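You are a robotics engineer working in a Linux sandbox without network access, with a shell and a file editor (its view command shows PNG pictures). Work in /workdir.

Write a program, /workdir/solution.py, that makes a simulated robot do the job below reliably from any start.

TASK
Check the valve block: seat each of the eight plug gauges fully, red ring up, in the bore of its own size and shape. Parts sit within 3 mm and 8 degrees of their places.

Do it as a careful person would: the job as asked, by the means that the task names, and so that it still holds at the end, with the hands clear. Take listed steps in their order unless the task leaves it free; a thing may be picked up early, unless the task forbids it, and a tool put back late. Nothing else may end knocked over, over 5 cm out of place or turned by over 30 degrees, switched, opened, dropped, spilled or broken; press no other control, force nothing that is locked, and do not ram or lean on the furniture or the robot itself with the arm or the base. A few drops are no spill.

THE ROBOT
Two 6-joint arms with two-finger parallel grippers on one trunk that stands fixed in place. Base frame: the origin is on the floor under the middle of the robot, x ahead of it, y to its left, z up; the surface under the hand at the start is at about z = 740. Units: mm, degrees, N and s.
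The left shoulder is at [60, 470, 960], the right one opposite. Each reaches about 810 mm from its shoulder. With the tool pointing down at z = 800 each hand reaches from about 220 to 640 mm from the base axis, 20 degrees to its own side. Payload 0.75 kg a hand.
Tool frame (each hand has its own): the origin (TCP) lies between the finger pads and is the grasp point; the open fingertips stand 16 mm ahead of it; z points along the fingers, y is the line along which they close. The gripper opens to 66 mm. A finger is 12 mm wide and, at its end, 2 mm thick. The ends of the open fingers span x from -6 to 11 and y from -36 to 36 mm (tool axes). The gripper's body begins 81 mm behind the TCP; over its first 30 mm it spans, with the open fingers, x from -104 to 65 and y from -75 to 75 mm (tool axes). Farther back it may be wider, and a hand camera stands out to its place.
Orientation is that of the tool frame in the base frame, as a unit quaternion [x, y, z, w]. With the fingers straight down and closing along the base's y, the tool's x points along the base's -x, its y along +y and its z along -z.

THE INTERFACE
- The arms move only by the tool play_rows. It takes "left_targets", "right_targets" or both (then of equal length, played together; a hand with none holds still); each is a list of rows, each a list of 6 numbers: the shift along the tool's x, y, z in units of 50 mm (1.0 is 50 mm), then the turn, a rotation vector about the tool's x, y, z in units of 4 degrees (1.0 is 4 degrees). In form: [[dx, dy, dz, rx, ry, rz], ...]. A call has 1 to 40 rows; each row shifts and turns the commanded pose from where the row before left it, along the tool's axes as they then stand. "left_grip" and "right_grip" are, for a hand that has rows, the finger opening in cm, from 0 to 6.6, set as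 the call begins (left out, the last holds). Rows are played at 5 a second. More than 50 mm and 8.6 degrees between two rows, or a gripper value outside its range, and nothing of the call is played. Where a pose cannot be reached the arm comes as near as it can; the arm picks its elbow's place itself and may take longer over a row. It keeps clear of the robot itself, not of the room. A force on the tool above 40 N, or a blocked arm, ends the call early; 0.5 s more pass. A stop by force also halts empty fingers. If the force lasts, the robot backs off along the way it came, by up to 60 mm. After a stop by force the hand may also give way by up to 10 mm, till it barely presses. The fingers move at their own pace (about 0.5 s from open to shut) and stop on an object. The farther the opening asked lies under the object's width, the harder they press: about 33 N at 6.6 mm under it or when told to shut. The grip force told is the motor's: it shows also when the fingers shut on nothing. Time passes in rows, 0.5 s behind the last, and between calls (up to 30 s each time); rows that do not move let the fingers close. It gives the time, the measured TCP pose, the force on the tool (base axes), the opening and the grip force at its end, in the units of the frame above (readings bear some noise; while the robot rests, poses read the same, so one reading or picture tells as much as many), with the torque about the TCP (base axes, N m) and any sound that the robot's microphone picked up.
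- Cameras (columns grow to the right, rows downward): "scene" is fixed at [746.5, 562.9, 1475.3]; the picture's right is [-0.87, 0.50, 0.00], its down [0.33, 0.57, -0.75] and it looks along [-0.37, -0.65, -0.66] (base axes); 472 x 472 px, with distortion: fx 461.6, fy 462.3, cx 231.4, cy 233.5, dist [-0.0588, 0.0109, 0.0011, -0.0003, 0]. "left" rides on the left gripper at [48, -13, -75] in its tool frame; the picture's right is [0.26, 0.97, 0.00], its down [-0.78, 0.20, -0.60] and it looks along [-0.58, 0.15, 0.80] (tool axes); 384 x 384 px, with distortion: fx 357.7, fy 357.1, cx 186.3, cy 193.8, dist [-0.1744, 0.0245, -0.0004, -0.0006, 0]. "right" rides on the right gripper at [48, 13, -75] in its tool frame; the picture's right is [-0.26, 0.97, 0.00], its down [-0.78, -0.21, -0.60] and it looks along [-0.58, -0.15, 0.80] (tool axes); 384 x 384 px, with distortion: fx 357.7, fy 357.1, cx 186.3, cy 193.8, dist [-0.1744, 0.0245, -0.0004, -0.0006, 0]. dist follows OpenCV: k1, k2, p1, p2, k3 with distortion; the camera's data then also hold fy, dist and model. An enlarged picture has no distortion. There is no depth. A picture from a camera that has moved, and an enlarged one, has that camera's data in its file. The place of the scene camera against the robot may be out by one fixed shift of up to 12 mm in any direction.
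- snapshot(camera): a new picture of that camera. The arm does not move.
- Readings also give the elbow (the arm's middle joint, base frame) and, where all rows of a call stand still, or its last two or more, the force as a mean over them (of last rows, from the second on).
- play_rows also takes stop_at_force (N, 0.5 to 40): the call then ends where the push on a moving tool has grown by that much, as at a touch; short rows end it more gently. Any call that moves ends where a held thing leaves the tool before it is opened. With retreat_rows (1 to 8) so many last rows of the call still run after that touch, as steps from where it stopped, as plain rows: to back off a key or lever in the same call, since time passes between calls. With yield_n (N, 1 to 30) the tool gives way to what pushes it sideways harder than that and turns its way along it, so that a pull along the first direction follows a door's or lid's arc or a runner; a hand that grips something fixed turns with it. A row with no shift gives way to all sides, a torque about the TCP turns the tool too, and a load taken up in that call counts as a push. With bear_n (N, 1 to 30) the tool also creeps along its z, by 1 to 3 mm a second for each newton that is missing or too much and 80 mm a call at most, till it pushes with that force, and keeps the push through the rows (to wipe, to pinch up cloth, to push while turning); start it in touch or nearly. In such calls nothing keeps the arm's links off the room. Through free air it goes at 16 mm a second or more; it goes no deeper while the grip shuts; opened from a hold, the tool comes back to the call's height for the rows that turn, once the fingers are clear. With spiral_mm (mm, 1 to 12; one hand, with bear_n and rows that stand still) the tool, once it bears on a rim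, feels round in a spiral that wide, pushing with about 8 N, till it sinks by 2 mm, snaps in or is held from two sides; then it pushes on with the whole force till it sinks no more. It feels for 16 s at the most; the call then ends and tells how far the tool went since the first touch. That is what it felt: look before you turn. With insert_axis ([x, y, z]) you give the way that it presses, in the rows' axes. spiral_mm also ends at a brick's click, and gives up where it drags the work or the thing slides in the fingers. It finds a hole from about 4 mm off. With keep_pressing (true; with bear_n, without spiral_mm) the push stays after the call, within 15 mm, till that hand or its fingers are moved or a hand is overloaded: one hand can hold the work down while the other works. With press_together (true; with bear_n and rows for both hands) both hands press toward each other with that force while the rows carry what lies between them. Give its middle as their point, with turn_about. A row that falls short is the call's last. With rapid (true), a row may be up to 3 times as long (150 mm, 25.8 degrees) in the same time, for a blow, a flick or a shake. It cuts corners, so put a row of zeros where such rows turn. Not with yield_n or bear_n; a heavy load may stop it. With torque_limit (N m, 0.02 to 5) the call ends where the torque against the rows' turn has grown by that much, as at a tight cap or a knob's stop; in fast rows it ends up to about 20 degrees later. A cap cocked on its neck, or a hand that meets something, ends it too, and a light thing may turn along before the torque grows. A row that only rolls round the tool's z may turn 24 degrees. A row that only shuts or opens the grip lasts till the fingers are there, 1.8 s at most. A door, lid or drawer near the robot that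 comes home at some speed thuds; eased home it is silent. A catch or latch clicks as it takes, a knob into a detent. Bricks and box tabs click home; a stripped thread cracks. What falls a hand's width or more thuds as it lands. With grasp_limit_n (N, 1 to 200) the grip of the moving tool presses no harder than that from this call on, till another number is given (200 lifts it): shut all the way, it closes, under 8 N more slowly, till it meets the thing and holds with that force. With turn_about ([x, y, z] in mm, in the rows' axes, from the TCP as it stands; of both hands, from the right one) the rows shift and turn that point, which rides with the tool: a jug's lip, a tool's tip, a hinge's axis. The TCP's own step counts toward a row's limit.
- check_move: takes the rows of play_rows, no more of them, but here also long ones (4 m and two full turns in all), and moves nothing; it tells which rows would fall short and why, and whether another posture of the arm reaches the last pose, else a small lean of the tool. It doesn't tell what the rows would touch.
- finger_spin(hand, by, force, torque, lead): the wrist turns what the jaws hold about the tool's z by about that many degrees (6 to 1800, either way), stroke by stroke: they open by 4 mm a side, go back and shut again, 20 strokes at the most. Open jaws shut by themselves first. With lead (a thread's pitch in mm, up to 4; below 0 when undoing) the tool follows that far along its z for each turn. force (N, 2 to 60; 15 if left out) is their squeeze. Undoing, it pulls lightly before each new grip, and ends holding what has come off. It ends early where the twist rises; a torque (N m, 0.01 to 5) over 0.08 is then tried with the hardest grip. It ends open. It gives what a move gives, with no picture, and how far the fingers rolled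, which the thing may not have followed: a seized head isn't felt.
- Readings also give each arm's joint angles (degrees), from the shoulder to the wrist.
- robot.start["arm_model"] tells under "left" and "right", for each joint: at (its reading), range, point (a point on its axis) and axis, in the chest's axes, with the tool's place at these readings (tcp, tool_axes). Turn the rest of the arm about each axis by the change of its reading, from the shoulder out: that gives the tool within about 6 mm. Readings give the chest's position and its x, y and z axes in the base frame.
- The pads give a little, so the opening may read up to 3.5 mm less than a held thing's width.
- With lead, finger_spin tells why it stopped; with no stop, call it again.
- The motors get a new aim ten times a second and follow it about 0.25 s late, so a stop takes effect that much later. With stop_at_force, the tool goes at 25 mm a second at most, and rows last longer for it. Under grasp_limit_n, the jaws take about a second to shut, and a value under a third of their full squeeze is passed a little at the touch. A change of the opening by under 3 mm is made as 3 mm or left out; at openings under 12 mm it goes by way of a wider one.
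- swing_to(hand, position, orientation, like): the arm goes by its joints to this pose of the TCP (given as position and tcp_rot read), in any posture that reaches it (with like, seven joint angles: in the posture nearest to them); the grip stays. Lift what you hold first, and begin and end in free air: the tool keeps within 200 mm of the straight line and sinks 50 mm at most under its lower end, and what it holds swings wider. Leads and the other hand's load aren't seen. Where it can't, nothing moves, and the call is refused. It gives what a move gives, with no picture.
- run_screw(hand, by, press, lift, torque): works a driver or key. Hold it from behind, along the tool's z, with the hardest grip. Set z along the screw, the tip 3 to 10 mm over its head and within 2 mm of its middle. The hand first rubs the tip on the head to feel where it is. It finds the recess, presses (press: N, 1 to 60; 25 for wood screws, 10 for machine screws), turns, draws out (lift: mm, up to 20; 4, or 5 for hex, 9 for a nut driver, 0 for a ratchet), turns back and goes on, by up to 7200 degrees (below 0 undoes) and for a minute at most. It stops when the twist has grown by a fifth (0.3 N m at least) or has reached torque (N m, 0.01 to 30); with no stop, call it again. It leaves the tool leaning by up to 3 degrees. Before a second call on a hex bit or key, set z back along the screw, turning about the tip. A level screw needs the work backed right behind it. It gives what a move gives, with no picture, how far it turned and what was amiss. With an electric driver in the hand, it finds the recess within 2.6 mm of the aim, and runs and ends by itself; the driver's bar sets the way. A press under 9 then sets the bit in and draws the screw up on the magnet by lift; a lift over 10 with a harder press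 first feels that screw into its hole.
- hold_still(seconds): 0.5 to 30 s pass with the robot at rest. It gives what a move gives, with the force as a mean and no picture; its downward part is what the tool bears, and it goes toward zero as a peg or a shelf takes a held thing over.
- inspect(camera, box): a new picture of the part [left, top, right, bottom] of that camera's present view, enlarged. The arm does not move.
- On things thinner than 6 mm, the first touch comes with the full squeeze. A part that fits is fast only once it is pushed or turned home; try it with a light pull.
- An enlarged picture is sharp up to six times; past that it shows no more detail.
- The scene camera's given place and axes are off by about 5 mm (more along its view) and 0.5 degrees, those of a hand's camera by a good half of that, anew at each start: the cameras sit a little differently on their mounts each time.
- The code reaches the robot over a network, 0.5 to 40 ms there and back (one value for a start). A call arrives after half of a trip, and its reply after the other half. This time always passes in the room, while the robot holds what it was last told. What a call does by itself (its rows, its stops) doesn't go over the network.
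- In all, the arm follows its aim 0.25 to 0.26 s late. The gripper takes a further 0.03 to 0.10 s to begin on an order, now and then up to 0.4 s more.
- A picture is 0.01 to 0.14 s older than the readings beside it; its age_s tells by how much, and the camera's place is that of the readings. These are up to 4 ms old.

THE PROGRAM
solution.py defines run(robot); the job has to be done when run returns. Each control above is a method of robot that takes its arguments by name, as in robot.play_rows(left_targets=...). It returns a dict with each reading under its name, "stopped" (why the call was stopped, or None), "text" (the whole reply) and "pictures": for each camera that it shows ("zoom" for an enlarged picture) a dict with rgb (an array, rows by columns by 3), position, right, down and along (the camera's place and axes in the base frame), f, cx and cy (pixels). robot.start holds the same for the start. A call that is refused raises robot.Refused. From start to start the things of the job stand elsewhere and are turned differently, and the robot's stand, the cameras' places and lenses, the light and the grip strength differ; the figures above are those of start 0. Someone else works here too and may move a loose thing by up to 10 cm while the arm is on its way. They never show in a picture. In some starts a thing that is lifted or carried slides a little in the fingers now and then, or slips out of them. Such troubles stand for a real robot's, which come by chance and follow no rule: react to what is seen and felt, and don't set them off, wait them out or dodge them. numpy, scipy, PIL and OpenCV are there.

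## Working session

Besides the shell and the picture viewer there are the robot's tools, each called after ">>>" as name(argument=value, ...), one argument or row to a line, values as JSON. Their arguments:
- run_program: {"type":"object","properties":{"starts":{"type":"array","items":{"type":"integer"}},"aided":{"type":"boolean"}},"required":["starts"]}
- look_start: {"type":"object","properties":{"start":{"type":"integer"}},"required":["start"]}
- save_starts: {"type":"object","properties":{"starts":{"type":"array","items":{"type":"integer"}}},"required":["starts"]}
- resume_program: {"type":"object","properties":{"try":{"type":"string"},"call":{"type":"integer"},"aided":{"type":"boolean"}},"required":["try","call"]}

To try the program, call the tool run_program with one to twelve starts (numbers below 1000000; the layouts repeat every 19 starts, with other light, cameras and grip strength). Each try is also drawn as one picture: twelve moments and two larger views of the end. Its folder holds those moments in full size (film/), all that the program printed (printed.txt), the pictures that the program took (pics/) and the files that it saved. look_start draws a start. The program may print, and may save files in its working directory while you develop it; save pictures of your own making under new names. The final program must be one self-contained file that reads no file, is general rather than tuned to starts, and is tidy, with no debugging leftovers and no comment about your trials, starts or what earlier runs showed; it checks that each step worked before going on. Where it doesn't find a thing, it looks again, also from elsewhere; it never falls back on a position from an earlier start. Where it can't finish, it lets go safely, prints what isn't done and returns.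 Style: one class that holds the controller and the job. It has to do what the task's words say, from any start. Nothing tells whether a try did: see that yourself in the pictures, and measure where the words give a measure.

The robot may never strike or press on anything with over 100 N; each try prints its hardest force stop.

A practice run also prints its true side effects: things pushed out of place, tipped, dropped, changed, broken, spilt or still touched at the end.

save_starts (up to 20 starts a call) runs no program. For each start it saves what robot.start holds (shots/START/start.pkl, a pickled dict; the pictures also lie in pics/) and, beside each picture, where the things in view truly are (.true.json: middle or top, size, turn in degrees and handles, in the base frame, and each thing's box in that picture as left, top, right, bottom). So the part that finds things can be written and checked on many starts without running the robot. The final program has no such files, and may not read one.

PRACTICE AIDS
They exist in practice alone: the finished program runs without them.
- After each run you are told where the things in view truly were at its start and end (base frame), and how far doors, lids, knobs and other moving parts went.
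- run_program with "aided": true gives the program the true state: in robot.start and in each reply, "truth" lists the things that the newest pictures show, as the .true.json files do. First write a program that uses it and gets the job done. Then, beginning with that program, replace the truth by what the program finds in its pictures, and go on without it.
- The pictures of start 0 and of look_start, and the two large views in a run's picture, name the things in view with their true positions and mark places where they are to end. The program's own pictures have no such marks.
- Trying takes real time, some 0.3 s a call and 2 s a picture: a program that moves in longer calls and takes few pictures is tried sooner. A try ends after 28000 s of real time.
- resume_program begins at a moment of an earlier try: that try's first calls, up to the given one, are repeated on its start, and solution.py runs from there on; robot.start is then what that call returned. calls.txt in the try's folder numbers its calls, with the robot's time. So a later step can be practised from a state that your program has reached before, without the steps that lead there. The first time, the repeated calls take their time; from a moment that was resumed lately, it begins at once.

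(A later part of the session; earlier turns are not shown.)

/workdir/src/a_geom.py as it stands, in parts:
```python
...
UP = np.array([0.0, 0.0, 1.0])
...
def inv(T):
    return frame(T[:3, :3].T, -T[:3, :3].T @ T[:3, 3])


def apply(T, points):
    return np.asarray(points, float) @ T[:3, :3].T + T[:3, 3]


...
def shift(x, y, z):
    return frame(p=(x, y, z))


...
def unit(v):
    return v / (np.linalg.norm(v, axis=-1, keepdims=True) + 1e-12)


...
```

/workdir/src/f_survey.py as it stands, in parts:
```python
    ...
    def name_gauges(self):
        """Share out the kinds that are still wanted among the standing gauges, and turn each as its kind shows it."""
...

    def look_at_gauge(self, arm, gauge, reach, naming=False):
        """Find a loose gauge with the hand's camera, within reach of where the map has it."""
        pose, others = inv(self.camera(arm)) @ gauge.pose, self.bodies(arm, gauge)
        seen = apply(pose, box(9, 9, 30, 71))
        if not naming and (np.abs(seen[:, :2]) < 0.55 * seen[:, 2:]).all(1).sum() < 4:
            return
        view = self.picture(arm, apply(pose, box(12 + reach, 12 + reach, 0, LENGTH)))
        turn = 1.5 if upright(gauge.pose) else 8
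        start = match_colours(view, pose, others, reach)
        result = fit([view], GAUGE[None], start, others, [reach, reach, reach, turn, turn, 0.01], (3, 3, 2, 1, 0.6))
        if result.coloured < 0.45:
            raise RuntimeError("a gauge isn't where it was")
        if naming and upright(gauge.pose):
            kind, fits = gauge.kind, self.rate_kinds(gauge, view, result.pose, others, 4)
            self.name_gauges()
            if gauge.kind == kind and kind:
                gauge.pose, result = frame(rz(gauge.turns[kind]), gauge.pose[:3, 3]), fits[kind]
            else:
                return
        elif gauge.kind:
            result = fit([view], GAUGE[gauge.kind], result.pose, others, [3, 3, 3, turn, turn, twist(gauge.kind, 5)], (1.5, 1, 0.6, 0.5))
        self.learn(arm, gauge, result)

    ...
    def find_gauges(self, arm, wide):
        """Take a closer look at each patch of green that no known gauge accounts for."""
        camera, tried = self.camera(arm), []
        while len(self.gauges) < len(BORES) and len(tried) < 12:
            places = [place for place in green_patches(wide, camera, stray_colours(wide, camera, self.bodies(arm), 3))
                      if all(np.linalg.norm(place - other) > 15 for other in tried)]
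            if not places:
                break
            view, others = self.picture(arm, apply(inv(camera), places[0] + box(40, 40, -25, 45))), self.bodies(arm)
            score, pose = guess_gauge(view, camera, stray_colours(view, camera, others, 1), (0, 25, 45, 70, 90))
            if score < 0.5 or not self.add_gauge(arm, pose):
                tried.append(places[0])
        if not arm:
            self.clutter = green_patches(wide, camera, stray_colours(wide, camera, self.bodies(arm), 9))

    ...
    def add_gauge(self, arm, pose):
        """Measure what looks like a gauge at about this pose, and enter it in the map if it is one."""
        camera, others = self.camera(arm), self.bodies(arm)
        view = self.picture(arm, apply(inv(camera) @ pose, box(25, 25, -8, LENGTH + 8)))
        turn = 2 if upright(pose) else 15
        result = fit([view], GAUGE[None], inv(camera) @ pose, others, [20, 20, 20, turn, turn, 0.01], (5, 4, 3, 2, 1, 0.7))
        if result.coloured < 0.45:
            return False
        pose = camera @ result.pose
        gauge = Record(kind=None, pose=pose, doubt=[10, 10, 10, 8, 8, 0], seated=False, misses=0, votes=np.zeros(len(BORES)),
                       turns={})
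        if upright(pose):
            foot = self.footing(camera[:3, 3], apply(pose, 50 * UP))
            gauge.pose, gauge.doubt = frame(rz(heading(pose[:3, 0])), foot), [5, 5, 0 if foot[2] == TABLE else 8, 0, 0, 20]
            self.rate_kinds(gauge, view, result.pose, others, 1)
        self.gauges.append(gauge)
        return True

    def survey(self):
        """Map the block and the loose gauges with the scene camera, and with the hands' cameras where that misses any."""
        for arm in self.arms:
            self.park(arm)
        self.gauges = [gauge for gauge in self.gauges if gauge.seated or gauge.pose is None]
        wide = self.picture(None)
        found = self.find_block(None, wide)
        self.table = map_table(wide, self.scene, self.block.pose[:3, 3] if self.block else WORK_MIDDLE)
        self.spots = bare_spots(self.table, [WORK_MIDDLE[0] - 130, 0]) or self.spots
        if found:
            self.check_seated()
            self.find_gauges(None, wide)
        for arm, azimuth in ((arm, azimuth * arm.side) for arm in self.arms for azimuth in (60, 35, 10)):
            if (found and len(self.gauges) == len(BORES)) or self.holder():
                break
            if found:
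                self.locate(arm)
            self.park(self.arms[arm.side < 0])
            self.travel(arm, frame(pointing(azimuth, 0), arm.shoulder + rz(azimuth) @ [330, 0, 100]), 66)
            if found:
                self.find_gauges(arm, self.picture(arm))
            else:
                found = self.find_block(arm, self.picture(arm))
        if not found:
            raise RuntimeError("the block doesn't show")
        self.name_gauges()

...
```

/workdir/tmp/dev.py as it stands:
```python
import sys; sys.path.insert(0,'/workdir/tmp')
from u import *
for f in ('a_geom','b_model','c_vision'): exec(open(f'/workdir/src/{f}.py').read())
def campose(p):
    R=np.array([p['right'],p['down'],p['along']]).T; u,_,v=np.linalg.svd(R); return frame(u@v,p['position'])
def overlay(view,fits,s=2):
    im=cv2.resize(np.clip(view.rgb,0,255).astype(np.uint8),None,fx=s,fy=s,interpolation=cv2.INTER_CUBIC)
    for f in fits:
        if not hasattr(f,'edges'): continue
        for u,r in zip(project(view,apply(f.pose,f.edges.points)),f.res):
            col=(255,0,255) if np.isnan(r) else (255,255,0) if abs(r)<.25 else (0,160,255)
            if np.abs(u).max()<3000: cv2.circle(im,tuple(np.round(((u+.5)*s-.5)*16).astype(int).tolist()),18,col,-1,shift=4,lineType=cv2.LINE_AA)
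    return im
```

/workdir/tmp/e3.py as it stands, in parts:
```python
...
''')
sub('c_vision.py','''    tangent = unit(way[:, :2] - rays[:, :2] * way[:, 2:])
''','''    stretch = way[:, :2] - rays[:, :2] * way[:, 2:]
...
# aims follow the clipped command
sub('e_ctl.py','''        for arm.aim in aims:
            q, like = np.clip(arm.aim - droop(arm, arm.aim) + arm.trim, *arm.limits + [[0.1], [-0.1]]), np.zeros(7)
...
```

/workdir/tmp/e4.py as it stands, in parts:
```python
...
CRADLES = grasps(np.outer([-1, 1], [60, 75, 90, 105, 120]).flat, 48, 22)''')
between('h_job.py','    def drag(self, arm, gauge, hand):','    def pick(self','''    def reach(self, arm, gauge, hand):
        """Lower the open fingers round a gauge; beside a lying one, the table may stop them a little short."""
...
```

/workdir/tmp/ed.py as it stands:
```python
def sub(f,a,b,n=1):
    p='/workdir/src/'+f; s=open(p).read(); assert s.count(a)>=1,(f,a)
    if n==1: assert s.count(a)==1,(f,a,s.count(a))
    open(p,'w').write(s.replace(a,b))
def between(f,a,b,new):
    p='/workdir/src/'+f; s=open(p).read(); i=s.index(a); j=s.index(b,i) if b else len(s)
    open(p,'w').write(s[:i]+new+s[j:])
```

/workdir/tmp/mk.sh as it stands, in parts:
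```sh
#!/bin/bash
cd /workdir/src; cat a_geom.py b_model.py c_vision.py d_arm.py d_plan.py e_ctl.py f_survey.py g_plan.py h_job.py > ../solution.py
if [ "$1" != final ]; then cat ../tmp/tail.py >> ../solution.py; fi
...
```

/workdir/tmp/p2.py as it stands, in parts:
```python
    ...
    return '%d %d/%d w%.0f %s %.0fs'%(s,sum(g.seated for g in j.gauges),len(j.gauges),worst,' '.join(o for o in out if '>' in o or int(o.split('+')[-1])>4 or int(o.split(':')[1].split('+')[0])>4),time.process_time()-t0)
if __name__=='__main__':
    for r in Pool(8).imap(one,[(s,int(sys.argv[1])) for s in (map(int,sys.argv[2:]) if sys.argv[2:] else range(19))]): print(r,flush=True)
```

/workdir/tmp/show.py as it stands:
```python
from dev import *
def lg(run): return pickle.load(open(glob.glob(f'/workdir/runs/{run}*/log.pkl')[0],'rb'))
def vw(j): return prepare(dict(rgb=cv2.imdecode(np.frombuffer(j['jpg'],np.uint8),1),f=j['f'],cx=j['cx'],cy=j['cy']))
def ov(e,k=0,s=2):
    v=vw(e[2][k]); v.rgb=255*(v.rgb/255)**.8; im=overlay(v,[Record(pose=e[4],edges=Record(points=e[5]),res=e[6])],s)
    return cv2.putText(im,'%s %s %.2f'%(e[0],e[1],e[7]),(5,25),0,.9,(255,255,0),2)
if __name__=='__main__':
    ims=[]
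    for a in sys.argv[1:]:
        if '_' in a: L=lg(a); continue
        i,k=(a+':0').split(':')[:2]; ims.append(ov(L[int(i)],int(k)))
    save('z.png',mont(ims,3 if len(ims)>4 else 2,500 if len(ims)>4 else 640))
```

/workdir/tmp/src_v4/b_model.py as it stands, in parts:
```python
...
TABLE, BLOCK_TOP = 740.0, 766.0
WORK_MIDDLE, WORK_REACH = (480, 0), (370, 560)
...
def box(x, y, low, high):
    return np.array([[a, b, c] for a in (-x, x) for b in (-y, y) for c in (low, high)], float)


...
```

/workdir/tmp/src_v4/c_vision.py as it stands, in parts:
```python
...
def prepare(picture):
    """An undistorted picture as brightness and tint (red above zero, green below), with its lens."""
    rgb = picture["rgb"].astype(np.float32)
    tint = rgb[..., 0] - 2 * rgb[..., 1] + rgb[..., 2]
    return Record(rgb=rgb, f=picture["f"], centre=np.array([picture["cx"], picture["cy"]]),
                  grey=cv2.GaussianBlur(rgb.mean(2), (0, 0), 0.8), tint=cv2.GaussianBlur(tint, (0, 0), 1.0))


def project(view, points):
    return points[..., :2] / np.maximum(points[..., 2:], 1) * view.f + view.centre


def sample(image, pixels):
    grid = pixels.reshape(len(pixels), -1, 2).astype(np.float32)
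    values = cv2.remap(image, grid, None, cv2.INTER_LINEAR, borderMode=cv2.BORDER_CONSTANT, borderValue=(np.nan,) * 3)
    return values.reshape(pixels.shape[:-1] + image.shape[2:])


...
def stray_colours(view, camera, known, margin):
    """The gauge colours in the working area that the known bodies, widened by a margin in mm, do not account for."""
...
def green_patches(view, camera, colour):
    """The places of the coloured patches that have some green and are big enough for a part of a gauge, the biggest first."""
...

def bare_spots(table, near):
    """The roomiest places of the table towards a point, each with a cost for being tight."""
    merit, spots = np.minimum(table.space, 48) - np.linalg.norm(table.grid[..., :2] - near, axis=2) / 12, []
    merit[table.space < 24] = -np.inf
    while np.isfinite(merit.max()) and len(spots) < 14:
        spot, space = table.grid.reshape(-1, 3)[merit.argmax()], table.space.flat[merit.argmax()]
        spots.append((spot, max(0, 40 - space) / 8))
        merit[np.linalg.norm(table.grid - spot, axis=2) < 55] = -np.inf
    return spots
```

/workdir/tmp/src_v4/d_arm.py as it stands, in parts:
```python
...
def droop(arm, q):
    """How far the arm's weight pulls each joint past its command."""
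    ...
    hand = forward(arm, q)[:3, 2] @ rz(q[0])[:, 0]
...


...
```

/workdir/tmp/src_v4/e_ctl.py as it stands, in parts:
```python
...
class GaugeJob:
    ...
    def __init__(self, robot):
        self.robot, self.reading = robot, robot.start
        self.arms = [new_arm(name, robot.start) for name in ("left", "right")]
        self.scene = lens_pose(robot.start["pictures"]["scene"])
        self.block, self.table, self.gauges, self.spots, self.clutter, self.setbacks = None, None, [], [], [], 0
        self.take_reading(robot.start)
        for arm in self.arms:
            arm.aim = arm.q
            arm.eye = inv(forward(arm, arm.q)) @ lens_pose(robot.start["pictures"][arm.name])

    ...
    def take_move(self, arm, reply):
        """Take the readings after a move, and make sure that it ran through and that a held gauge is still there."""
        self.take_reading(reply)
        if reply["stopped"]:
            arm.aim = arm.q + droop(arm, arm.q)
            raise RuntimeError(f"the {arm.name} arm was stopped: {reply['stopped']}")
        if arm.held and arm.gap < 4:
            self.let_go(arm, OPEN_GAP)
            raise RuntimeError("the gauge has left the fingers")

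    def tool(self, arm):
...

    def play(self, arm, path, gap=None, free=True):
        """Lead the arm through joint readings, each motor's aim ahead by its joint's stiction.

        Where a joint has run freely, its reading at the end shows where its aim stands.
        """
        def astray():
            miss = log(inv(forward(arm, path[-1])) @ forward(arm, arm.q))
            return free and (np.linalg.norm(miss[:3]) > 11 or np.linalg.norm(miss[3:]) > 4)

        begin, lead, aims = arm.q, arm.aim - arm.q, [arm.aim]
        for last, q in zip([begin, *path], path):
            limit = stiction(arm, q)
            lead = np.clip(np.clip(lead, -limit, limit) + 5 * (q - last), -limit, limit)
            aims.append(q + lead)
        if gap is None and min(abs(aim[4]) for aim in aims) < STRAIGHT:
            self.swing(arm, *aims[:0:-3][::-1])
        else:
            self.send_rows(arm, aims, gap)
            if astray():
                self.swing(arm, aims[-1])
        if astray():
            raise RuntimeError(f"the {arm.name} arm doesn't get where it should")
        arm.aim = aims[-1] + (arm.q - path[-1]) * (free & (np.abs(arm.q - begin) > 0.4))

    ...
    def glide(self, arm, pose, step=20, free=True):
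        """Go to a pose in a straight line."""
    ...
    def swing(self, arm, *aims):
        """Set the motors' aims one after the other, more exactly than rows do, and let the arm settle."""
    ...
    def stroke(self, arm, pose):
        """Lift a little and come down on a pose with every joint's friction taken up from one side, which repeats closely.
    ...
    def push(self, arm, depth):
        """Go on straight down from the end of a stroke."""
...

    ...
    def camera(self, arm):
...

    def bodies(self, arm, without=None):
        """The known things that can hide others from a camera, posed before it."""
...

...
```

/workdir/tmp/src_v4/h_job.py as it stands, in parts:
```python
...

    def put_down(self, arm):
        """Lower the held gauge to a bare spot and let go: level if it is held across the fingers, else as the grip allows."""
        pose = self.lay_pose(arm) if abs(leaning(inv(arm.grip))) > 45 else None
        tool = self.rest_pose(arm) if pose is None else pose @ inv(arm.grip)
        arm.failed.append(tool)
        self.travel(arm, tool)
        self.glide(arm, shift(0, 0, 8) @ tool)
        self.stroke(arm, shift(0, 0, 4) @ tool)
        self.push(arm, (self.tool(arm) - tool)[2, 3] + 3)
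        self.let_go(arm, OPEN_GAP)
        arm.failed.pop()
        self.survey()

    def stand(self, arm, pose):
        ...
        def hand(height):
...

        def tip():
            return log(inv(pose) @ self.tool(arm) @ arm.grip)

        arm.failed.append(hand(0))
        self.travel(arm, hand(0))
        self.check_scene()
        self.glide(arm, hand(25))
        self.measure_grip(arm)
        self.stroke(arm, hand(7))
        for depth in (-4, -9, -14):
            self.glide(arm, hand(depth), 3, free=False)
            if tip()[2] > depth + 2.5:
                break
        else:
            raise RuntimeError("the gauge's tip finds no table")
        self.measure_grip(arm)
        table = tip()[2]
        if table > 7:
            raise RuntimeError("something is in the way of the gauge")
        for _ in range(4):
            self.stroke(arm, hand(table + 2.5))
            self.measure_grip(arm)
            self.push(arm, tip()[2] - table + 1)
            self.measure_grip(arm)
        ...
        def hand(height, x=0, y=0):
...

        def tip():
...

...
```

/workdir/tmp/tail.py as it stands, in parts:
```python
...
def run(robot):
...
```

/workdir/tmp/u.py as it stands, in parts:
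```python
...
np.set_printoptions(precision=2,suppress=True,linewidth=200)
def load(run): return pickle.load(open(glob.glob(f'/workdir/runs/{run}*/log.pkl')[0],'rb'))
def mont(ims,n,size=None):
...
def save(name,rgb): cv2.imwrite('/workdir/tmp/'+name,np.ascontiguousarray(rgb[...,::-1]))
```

View /workdir/runs/044_start43/film.png

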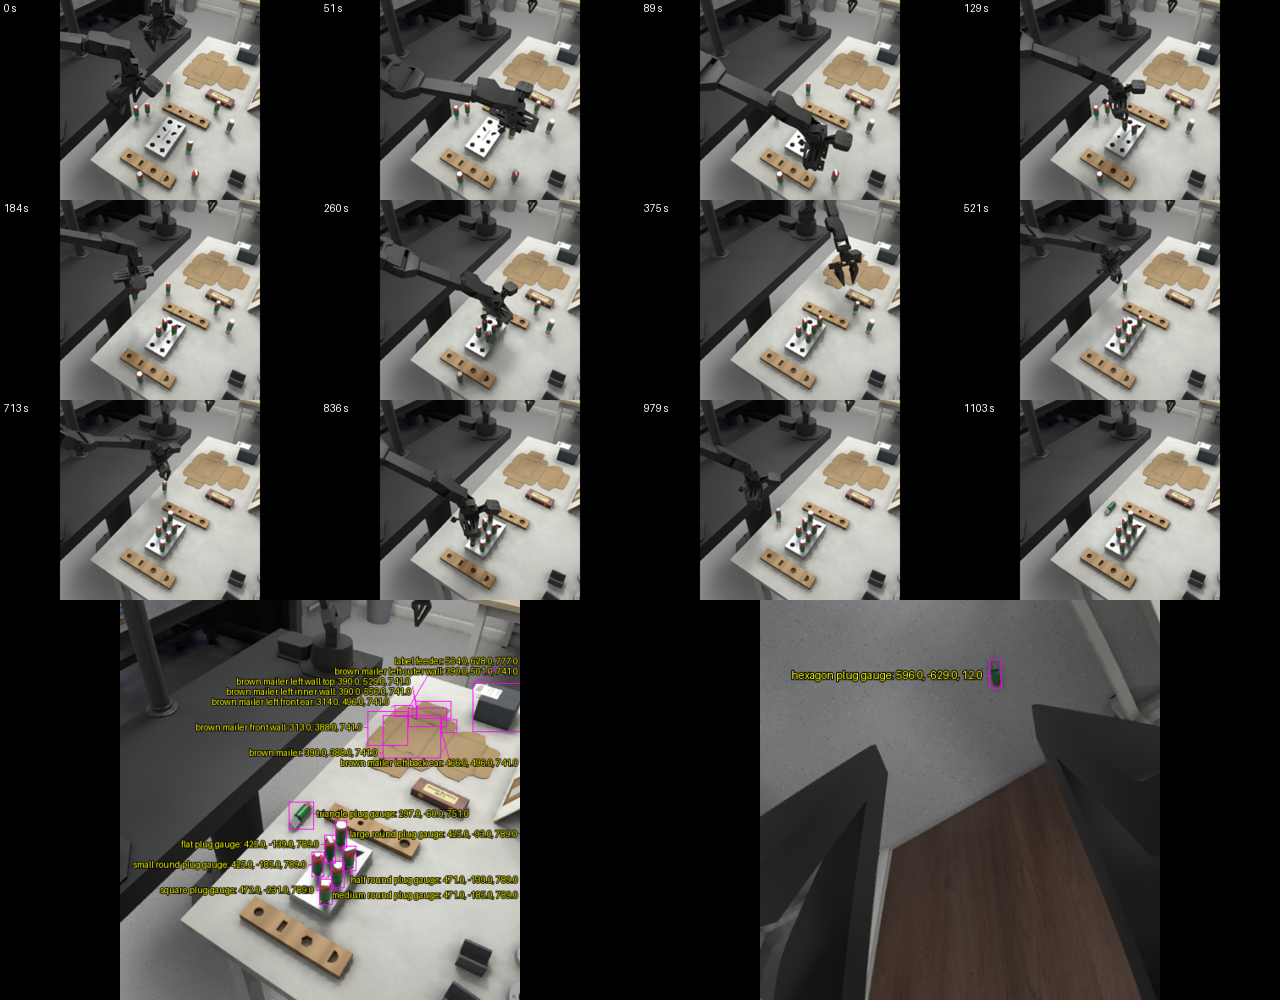

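```bash
cd /workdir/runs; tail -32 044_start43/trace.txt | grep -v "rate_k" | cut -c1-140; grep -A22 "finds no table" 044_start71/trace.txt | grep -v "sits\|rate_k" | cut -c1-150; grep -m1 "block \[" 044_start71/trace.txt;  ls 044_start71/pics | grep -A1 -B1 "^41[3-6]"
```

```text
    #1355 look_at_gauge None n117 s0.82 c0.82 [-0.1  0.1  0.2 -0.  -0.5 -0. ]
    #1356 look_at_gauge None n133 s0.83 c0.83 [-0.6  0.   0.2  0.1  0.1 -0. ]
    play 1251 5 push   gap 22.4
    #1357 measure_grip None n113 s0.79 c0.79 [ 0.5  0.4 -0.  -0.3  0.2  0. ]
LAY None t=1048 c=1253
SURVEY t=1066 c=1262
    #1358 find_block block n570 s0.61 c0.63 [ 0.3 -0.1  0.1 -0.   0.3  0. ]
    #1359 sits small round n228 s0.66 c0.80 [ 0.4 -0.1  0.5 -0.2  0.  -0. ]
    #1360 sits medium round n226 s0.69 c0.83 [ 0.4 -0.3  0.5 -0.3  0.1 -0. ]
    #1361 sits half round n229 s0.64 c0.76 [-0.4  0.1  0.3  0.4  0.  -0.4]
    #1362 sits flat n254 s0.63 c0.75 [-0.4  0.1  0.7  0.2 -0.   0.4]
    #1363 sits large round n242 s0.68 c0.80 [-0.3  0.2 -0.   0.2 -0.  -0. ]
    #1364 sits square n228 s0.70 c0.85 [-0.9  0.1  0.4  0.3 -0.1 -0.3]
    #1365 add_gauge None n102 s0.87 c0.87 [-7.3 -9.7 -3.2 -6.6  1.6  0. ]
    #1366 add_gauge None n50 s0.87 c0.87 [ -2.5 -22.6   1.  -18.7  -0.6   0. ]
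  block [ 461.  -166.9  766. ] -0.7 spots 14 clutter []
  G None [314.4 -67.4 757.5] tilt 92 margin 0.00 truth WRONG triangle [ 4.4 -2.5  6.5] yaw 56 tilt 90
  G None [309.2 -61.7 754.3] tilt 89 margin 0.00 truth WRONG triangle [-0.7  3.1  3.3] yaw -9 tilt 90
SURVEY t=1080 c=1278
    #1367 find_block block n562 s0.61 c0.63 [ 0.3 -0.   0.1 -0.1  0.3  0. ]
    #1368 sits small round n228 s0.66 c0.79 [ 0.4 -0.2  0.5 -0.2  0.  -0. ]
    #1369 sits medium round n226 s0.69 c0.83 [ 0.4 -0.3  0.4 -0.3  0.1 -0. ]
    #1370 sits half round n229 s0.64 c0.77 [-0.4  0.2  0.3  0.4  0.  -0.4]
    #1371 sits flat n254 s0.63 c0.74 [-0.3  0.1  0.7  0.2 -0.   0.3]
    #1372 sits large round n242 s0.68 c0.80 [-0.3  0.2 -0.1  0.2 -0.  -0. ]
    #1373 sits square n228 s0.70 c0.85 [-0.9  0.1  0.4  0.3 -0.1 -0.3]
    #1374 add_gauge None n102 s0.86 c0.87 [-7.3 -9.7 -3.2 -6.6  1.7 -0. ]
    #1375 add_gauge None n51 s0.89 c0.89 [ -2.5 -22.3   0.4 -18.7  -0.5  -0. ]
  block [ 461.  -166.9  766. ] -0.7 spots 14 clutter []
  G None [314.4 -67.4 757.5] tilt 92 margin 0.00 truth WRONG triangle [ 4.4 -2.5  6.5] yaw 56 tilt 90
  G None [309.  -61.6 754.2] tilt 90 margin 0.00 truth WRONG triangle [-1.   3.2  3.2] yaw -10 tilt 90
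END t=1103 c=1294 pictures 609 cpu 158
!! stand the gauge's tip finds no table
    play 413 5 push tip [ -0.1   2.  -13.9   0.4  -0.1   0. ]  gap 22.3
SURVEY t=446 c=413
    #218 find_block block n548 s0.55 c0.59 [-0.2  0.2 -0.6  0.2  0.2 -0. ]
  block [390.3  -3.3 766. ] -0.0 spots 14 clutter []
    #226 measure_grip flat n177 s0.86 c0.85 [ 0.1 -0.1 -0.1 -0.  -0.3  0.3]
STAND flat [264.3 -72.3 740. ] t=455 c=425
    play 428 4 free tip [ 0.2 -2.  22.4 -0.1 -0.1  0.2]  
    #227 measure_grip flat n179 s0.90 c0.90 [-0.2 -0.1  0.1 -0.1  0.3 -0.1]
    play 433 1 stroke tip [0.6 1.1 6.1 0.5 0.1 0.1]  
    play 434 4 push tip [-1.   3.9  1.   0.7  0.4  0.1] OFF [-3.3 -3.1 -3.7  0.4 -0.2 -0.6] q [  42.1   34.3  103.2   55.4   59.7 -126. ] 
    #228 measure_grip flat n180 s0.89 c0.89 [ 0.1 -0.2  0.  -0.2 -0.1  0.1]
    play 439 1 stroke tip [ 1.1 -0.7  2.8  0.  -0.3  0.2]  
    #229 measure_grip flat n179 s0.89 c0.88 [ 0. -0. -0. -0. -0. -0.]
    play 442 1 push tip [ 0.8 -1.   1.  -0.  -0.3  0.3]  
    #230 measure_grip flat n179 s0.89 c0.88 [-0. -0.  0. -0.  0.  0.]
  block [390.3  -3.3 766. ] -0.0 spots 14 clutter []
404_zoom.png
415_zoom.json
415_zoom.png
417_zoom.json
```

View /workdir/runs/044_start71/film.png

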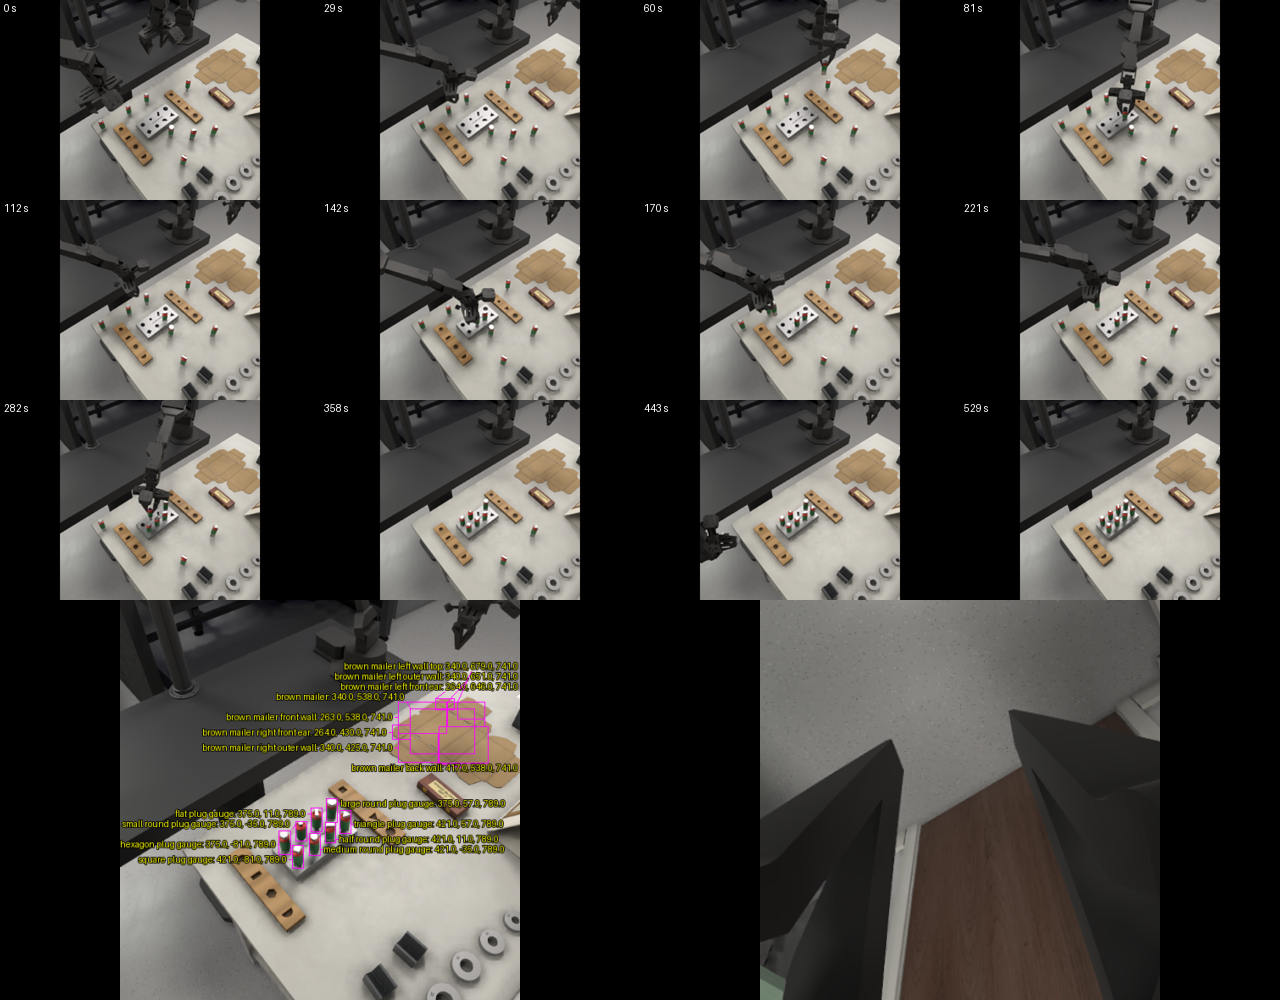

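```bash
cd /workdir/tmp; cat u.py | head -30; cat > tb.py <<'E'
from dev import *
import json
from PIL import Image
def first_wide(run):
    d=glob.glob(f'/workdir/runs/{run}*')[0]
    for j in sorted(glob.glob(d+'/pics/*_zoom.json')):
        m=json.load(open(j)); im=np.array(Image.open(j[:-4]+'png').convert('RGB'))
        if m['position'][2]>1300: m['rgb']=im; return m
def blockpos(run):
    for l in open(glob.glob(f'/workdir/runs/{run}*/trace.txt')[0]):
        if l.startswith('  block'): return np.array(l.split('[')[1].split(']')[0].split(),float)
def draw(run,mt=None):
    m=first_wide(run); v=prepare(m); cam=campose(m); b=blockpos(run); T=(mt or map_table)(v,cam,b)
    im=np.nan_to_num(sample(v.rgb,project(v,apply(inv(cam),T.grid)))).astype(np.uint8)
    o=im.copy(); o[T.space>0]=(.6*o[T.space>0]+[0,90,0]).clip(0,255)
    for s,_ in bare_spots(T,[350,0]): cv2.circle(o,tuple(int(x) for x in (s[:2]-T.grid[0,0,:2])/3),3,(255,0,0),-1)
    return im,cv2.putText(o,run[-7:],(2,12),0,.45,(255,255,0),1)
if __name__=='__main__':
    save('z.png',mont([x for r in sys.argv[1:] for x in draw(r)],4,380))
E
python3 tb.py 044_start71 044_start70 044_start69 044_start68 044_start65 044_start63
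```

```text
import pickle, numpy as np, cv2, json, glob
from scipy.spatial.transform import Rotation as Rot
np.set_printoptions(precision=2,suppress=True,linewidth=200)
def load(run): return pickle.load(open(glob.glob(f'/workdir/runs/{run}*/log.pkl')[0],'rb'))
def mont(ims,n,size=None):
    ims=list(ims)
    if size: ims=[cv2.resize(i,(size,size),interpolation=cv2.INTER_AREA if i.shape[0]>size else cv2.INTER_CUBIC) for i in ims]
    while len(ims)%n: ims.append(np.zeros_like(ims[0]))
    return np.vstack([np.hstack(ims[i:i+n]) for i in range(0,len(ims),n)])
def save(name,rgb): cv2.imwrite('/workdir/tmp/'+name,np.ascontiguousarray(rgb[...,::-1]))
```

View /workdir/tmp/z.png

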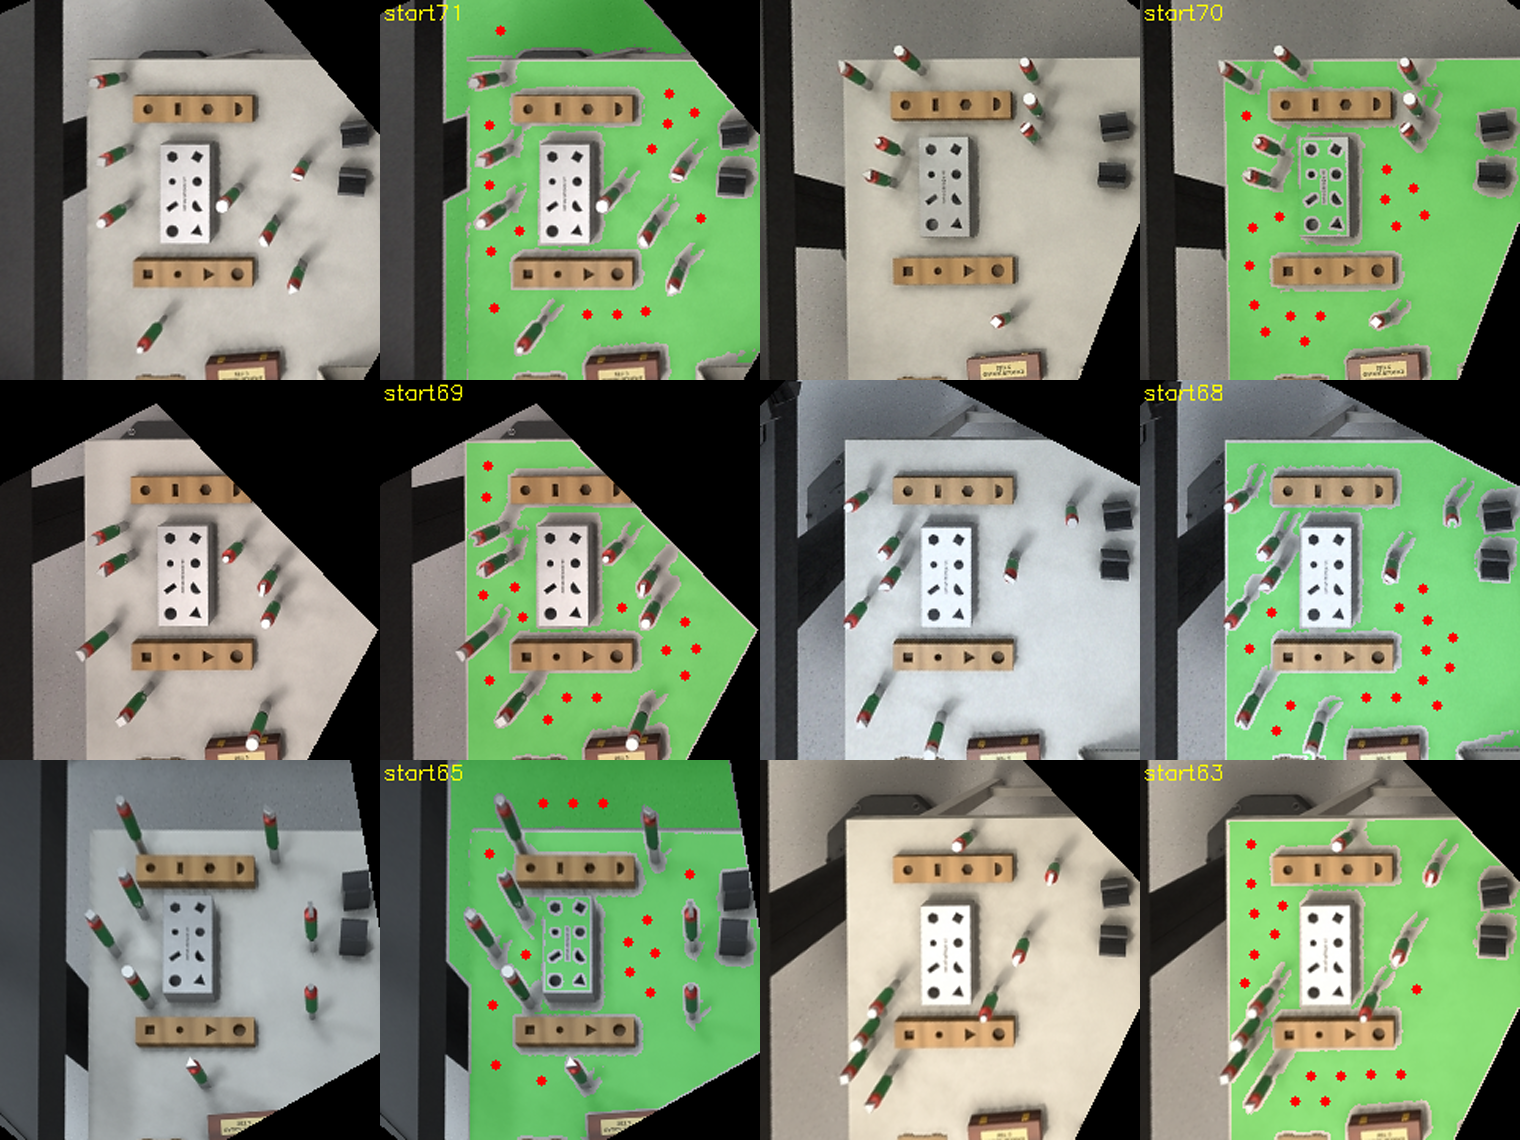

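```bash
cd /workdir/tmp; python3 show.py 044_start43 1365 1366; grep -B12 -A3 -m1 "G hexagon \[ 416" ../runs/044_start43/trace.txt | cut -c1-130
```

```text
    #164 rate_kinds large round n246 s0.83 c0.85 [ 0.1 -0.6  1.3  0.4 -0.   0. ]
    #165 add_gauge None n104 s0.83 c0.83 [-0.2  1.1  0.2 -0.2  0.2 -0. ]
    #166 rate_kinds half round n228 s0.54 c0.73 [ 0.1 -0.   0.1 -0.1 -0.  -6.7]
    #167 rate_kinds square n260 s0.83 c0.85 [ 0.3 -0.9  1.3  0.2  0.1 -1.5]
    #168 rate_kinds hexagon n270 s0.51 c0.74 [ 0.1 -0.4  0.5  0.   0.   5.6]
    #169 add_gauge None n68 s0.94 c0.94 [-7.9 15.3 11.4 -0.9  0.7  0. ]
    #170 rate_kinds triangle n223 s0.41 c0.77 [-0.3  0.5  0.4  0.  -0.1  3.1]
    #171 rate_kinds flat n229 s0.36 c0.75 [ 0.  -0.   0.  -0.  -0.   0.2]
    #172 rate_kinds small round n202 s0.69 c0.95 [-0.3  0.7  0.6 -0.1 -0.1  0. ]
  block [ 461.  -166.9  766. ] -0.7 spots 14 clutter []
  G large round [672.5   1.4 781. ] tilt 0 margin 0.79 truth ok [ 2.4 -3.7  0. ] yaw 0 tilt 0
  G square [586.7  73.5 781. ] tilt 0 margin 0.69 truth ok [ 3.7 -2.6  0. ] yaw -0 tilt 0
  G hexagon [ 416.9 -190.3  798. ] tilt 0 margin 0.79 truth WRONG small round [-21.1  -0.4   9. ] yaw 0 tilt 0
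PICK square left lean 37 az 3 [586.7  73.5 740. ] t=306 c=307
    #173 look_at_gauge None n102 s0.87 c0.88 [-4.7  1.7  3.   0.6  0.2 -0. ]
    #174 rate_kinds medium round n240 s0.56 c0.81 [ 0.2 -0.1  0.2 -0.1 -0.4  0. ]
```

View /workdir/tmp/z.png

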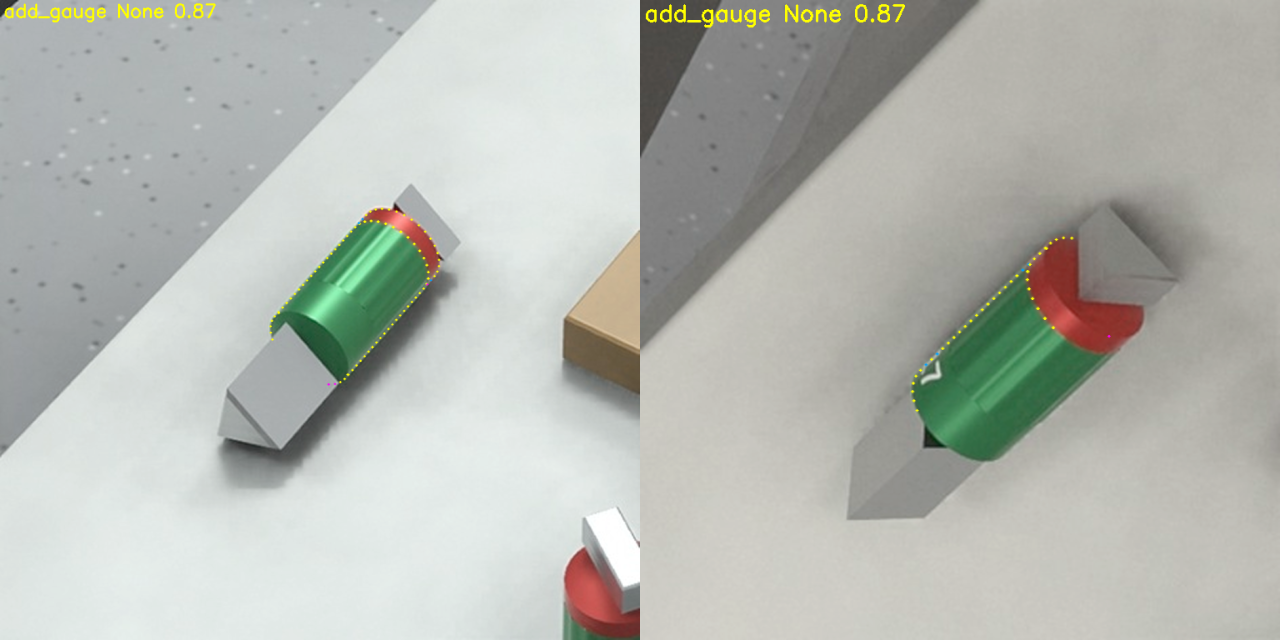

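```bash
cd /workdir/tmp; python3 - <<'E'
from ed import *
# 1 doubles
sub('f_survey.py','''    def look_at_gauge(self, arm, gauge, reach, naming=False):''','''    def doubles(self, arm, pose, without=None):
        """Whether a gauge that a camera shows at this pose is another one that the map already has."""
        eye = self.camera(arm)[:3, 3]
        sight = unit(apply(pose, 48 * UP) - eye)
        return any(gauge.pose[:3, 2] @ pose[:3, 2] > 0.9 and np.linalg.norm(np.cross(sight, apply(gauge.pose, 48 * UP) - eye)) < 19
                   for gauge in self.gauges if gauge is not without and gauge.pose is not None)

    def look_at_gauge(self, arm, gauge, reach, naming=False):''')
sub('f_survey.py','''        if result.coloured < 0.45:
            raise RuntimeError("a gauge isn't where it was")''','''        if result.coloured < 0.45 or (naming and self.doubles(arm, self.camera(arm) @ result.pose, gauge)):
            raise RuntimeError("a gauge isn't where it was")''')
sub('f_survey.py','''        if result.coloured < 0.45:
            return False
        pose = camera @ result.pose
''','''        pose = camera @ result.pose
        if result.coloured < 0.45 or self.doubles(arm, pose):
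            return False
''')
sub('f_survey.py','''            places = [place for place in green_patches(wide, camera, stray_colours(wide, camera, self.bodies(arm), 3))
                      if all(np.linalg.norm(place - other) > 15 for other in tried)]
''','''            patches = green_patches(wide, camera, stray_colours(wide, camera, self.bodies(arm), 8 if arm else 3))
            places = [place for place in patches if all(np.linalg.norm(place - other) > 15 for other in tried)]
''')
# 2 aim after a stop
sub('e_ctl.py','''            arm.aim = arm.q + droop(arm, arm.q)
            raise''','''            arm.aim = None
            raise''')
sub('e_ctl.py','''        begin, lead, aims = arm.q''','''        if arm.aim is None:
            self.swing(arm, arm.q)
        begin, lead, aims = arm.q''')
# 3 spots
between('c_vision.py','def bare_spots',None,'''def bare_spots(table, near, feet):
    """The roomiest places of the table towards a point, each with a cost for being tight.

    The floor can look like the table, so a place also costs more the farther it is from between the feet of things.
    """
    hull = cv2.convexHull(((feet - table.grid[0, 0])[:, :2] / 3).astype(np.int32))
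    beyond = 3 * cv2.distanceTransform(cv2.fillConvexPoly(np.ones(table.space.shape, np.uint8), hull, 0), cv2.DIST_L2, 5)
    merit = np.minimum(table.space, 48) - np.linalg.norm(table.grid[..., :2] - near, axis=2) / 12 - beyond / 3
    merit[(table.space < 24) | (beyond > 45)] = -np.inf
    spots = []
    while np.isfinite(merit.max()) and len(spots) < 14:
        best = np.unravel_index(merit.argmax(), merit.shape)
        spots.append((table.grid[best], max(0, 40 - table.space[best]) / 8 + beyond[best] / 15))
        merit[np.linalg.norm(table.grid - table.grid[best], axis=2) < 55] = -np.inf
    return spots

''')
sub('f_survey.py','''        self.spots = bare_spots(self.table, [WORK_MIDDLE[0] - 130, 0]) or self.spots
''','')
sub('f_survey.py','''        self.name_gauges()

    def check_scene''','''        self.name_gauges()
        self.feet += [gauge.pose[:3, 3] for gauge in self.gauges if gauge.pose is not None and gauge.pose[2, 3] == TABLE]
        feet = np.vstack([*self.feet, apply(self.block.pose, box(46, 92, 0, 0))])
        self.spots = bare_spots(self.table, [WORK_MIDDLE[0] - 130, 0], feet) or self.spots

    def check_scene''')
sub('e_ctl.py','''        self.block, self.table, self.gauges, self.spots, self.clutter, self.setbacks = None, None, [], [], [], 0
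''','''        self.block, self.table, self.setbacks = None, None, 0
        self.gauges, self.feet, self.spots, self.clutter = [], [], [], []
''')
# 4 touch down
sub('h_job.py','''    def put_down(self, arm):''','''    def touch_down(self, arm, tool):
        """Lower the held gauge towards this pose of the tool, and on until the table holds it back."""
        self.stroke(arm, shift(0, 0, 7) @ tool)
        for depth in (-4, -9, -14):
            self.glide(arm, shift(0, 0, depth) @ tool, 3, free=False)
            if (self.tool(arm) - tool)[2, 3] > depth + 2.5:
                return
        raise RuntimeError("the gauge finds no table")

    def put_down(self, arm):''')
sub('h_job.py','''        self.glide(arm, shift(0, 0, 8) @ tool)
        self.stroke(arm, shift(0, 0, 4) @ tool)
        self.push(arm, (self.tool(arm) - tool)[2, 3] + 3)
''','''        self.glide(arm, shift(0, 0, 25) @ tool)
        self.touch_down(arm, tool)
        tool[2, 3] = self.tool(arm)[2, 3]
        self.stroke(arm, shift(0, 0, 4) @ tool)
        self.push(arm, (self.tool(arm) - tool)[2, 3] + 2)
''')
sub('h_job.py','''        self.stroke(arm, hand(7))
        for depth in (-4, -9, -14):
            self.glide(arm, hand(depth), 3, free=False)
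            if tip()[2] > depth + 2.5:
                break
        else:
            raise RuntimeError("the gauge's tip finds no table")
''','''        self.touch_down(arm, hand(0))
''')
E
cat p2.py
```

```text
from dev import *
import time
from multiprocessing import Pool
exec(''.join(open(f'../src/{f}.py').read() for f in('d_arm','d_plan','e_ctl','f_survey','g_plan','h_job')))
off={'square':45,'triangle':-30,'hexagon':30,'half round':90}
def world(s,rng=None):
    st=pickle.load(open(f'../shots/{s}/start.pkl','rb'))
    t=json.load(open(f'../shots/{s}/pics/000_scene.true.json')); t=t if isinstance(t,list) else t['things']
    j=GaugeJob(Record(start=st)); p=st['pictures']['scene']; K=np.array([[p['f'],0,p['cx']],[0,p.get('fy',p['f']),p['cy']],[0,0,1]]); K2=K.copy(); K2[1,1]=K[0,0]
    wide=prepare(dict(p,rgb=cv2.undistort(np.array(p['rgb']),K,np.array(p['dist']),None,K2)))
    for x in t:
        if x['name']=='valve block': j.block=Record(pose=shift(*x['centre'][:2],766))
        if 'plug' in x['name']:
            k=x['name'][:-11]; j.gauges.append(Record(kind=k,seated=False,pose=frame(rz(x['yaw']+off.get(k,0)),[*x['centre'][:2],740])))
    j.table=map_table(wide,j.scene,j.block.pose[:3,3]); j.spots=bare_spots(j.table,[WORK_MIDDLE[0]-130,0])
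    if rng:
        for a in j.arms: a.errors=rng.normal(size=9)*[1,1,1,1.5,1.5,2,6,6,3]
    return j
def play(j):
    out=[];worst=0
    for n in range(16):
        c=j.choose()
        if c is None: break
        step,arm,g,hand,gap=c
        if step==j.drag: out.append('DRAG'); worst=98; break
        pc=j.pick_costs(arm,hand[None,None],g.pose,j.posts(g))[0,0]; H=spun([hand])
        if upright(g.pose): j.spots.append((g.pose[:3,3],1.))
        g.pose=None; sc,turn=(v[0,0] for v in j.seat_costs(arm,g,H,j.posts(g))); worst=max(worst,pc)
        tag='%s%s%.0f:%.0f'%(g.kind[:3],arm.name[0].upper(),leaning(hand),pc)
        if sc>DETOUR:
            tc,pose=(v[0,0] for v in j.stand_costs(arm,g,H))
            if tc<sc and (tc<RELAY+10 or abs(leaning(hand))<75): g.pose=pose; out.append(tag+'>T%.0f@%.0f,%.0f'%(tc,*pose[:2,3])); continue
        if not np.isfinite(sc):
            arm.held,arm.grip=g,inv(hand); g.pose=j.lay_pose(arm); arm.held=None; out.append(tag+'>LAY')
            if g.pose is None: out.append('NONE'); g.kind=None; j.gauges.remove(g)
            continue
        g.pose=j.seat_pose(g.kind)@turn; g.seated=True; out.append(tag+'+%.0f'%sc); worst=max(worst,sc)
    return out,worst
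def one(a):
    s,seed=a; j=world(s,np.random.default_rng(seed*100+s) if seed else None); t0=time.process_time(); out,worst=play(j)
    return '%d %d/%d w%.0f %s %.0fs'%(s,sum(g.seated for g in j.gauges),len(j.gauges),worst,' '.join(o for o in out if '>' in o or int(o.split('+')[-1])>4 or int(o.split(':')[1].split('+')[0])>4),time.process_time()-t0)
if __name__=='__main__':
    for r in Pool(8).imap(one,[(s,int(sys.argv[1])) for s in (map(int,sys.argv[2:]) if sys.argv[2:] else range(19))]): print(r,flush=True)
```

```bash
cd /workdir/tmp; sed -i 's/j.spots=bare_spots(j.table,\[WORK_MIDDLE\[0\]-130,0\])/j.spots=bare_spots(j.table,[WORK_MIDDLE[0]-130,0],np.vstack([g.pose[:3,3] for g in j.gauges]+[apply(j.block.pose,box(46,92,0,0))]))/' p2.py; python3 - <<'E'
s=open('tb.py').read()
s=s.replace("bare_spots(T,[350,0])","bare_spots(T,[350,0],np.vstack([feet(run),b+box(46,92,0,0)]))").replace("def draw(","""def feet(run):
    L=[l for l in open(glob.glob(f'/workdir/runs/{run}*/trace.txt')[0]) if l.startswith('  G ')][:8]
    return np.array([l.split('[')[1].split(']')[0].split() for l in L],float)
def draw(""").replace("for x in draw(r)]","for x in draw(r)[1:]]")
open('tb.py','w').write(s)
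E
python3 tb.py 044_start71 044_start70 044_start69 044_start68 044_start65 044_start63 044_start64 044_start66 044_start67 040_start54 040_start55 040_start56; OMP_NUM_THREADS=1 timeout 570 python3 p2.py 1
```

```text
0 8/8 w7 halR45:4>T13@600,-137 triR30:1+7 squL30:0>T10@362,-108 smaR45:5>T9@362,-108 39s
1 8/8 w4  7s
2 8/8 w4 halL45:2>T14@367,219 9s
3 8/8 w4 squL25:0>T9@301,-97 28s
4 8/8 w2  7s
5 8/8 w8 squL30:1>T8@304,-27 larL56:8>T10@304,-27 45s
6 8/8 w4 halR45:2>T12@423,-101 smaL45:2>T9@423,-101 flaR45:2>T11@423,-101 20s
7 8/8 w7 smaR56:7>T10@405,-199 triR37:3>T11@585,-199 larL30:0+6 squL25:0>T9@363,-42 38s
8 8/8 w5 flaL52:5>T9@425,291 24s
9 8/8 w5 triL30:0+5 hexR30:5+4 7s
10 8/8 w1 halR20:0>T9@349,-64 squL25:0>T8@349,-64 30s
11 8/8 w7 larL30:0+7 7s
12 8/8 w4 flaL45:4>T9@490,278 24s
13 8/8 w5 squL15:0>T9@341,-24 flaR30:5+5 20s
14 8/8 w4 flaR45:3>T10@269,-226 22s
15 8/8 w5 hexL30:5+3 halR25:0>T10@347,58 16s
16 8/8 w4 halL45:4>T9@469,328 26s
17 8/8 w4 halR30:3>T15@378,-16 smaR52:4>T9@389,-207 15s
18 8/8 w5 squL20:0>T9@293,-59 smaL52:5>T12@472,194 38s
```

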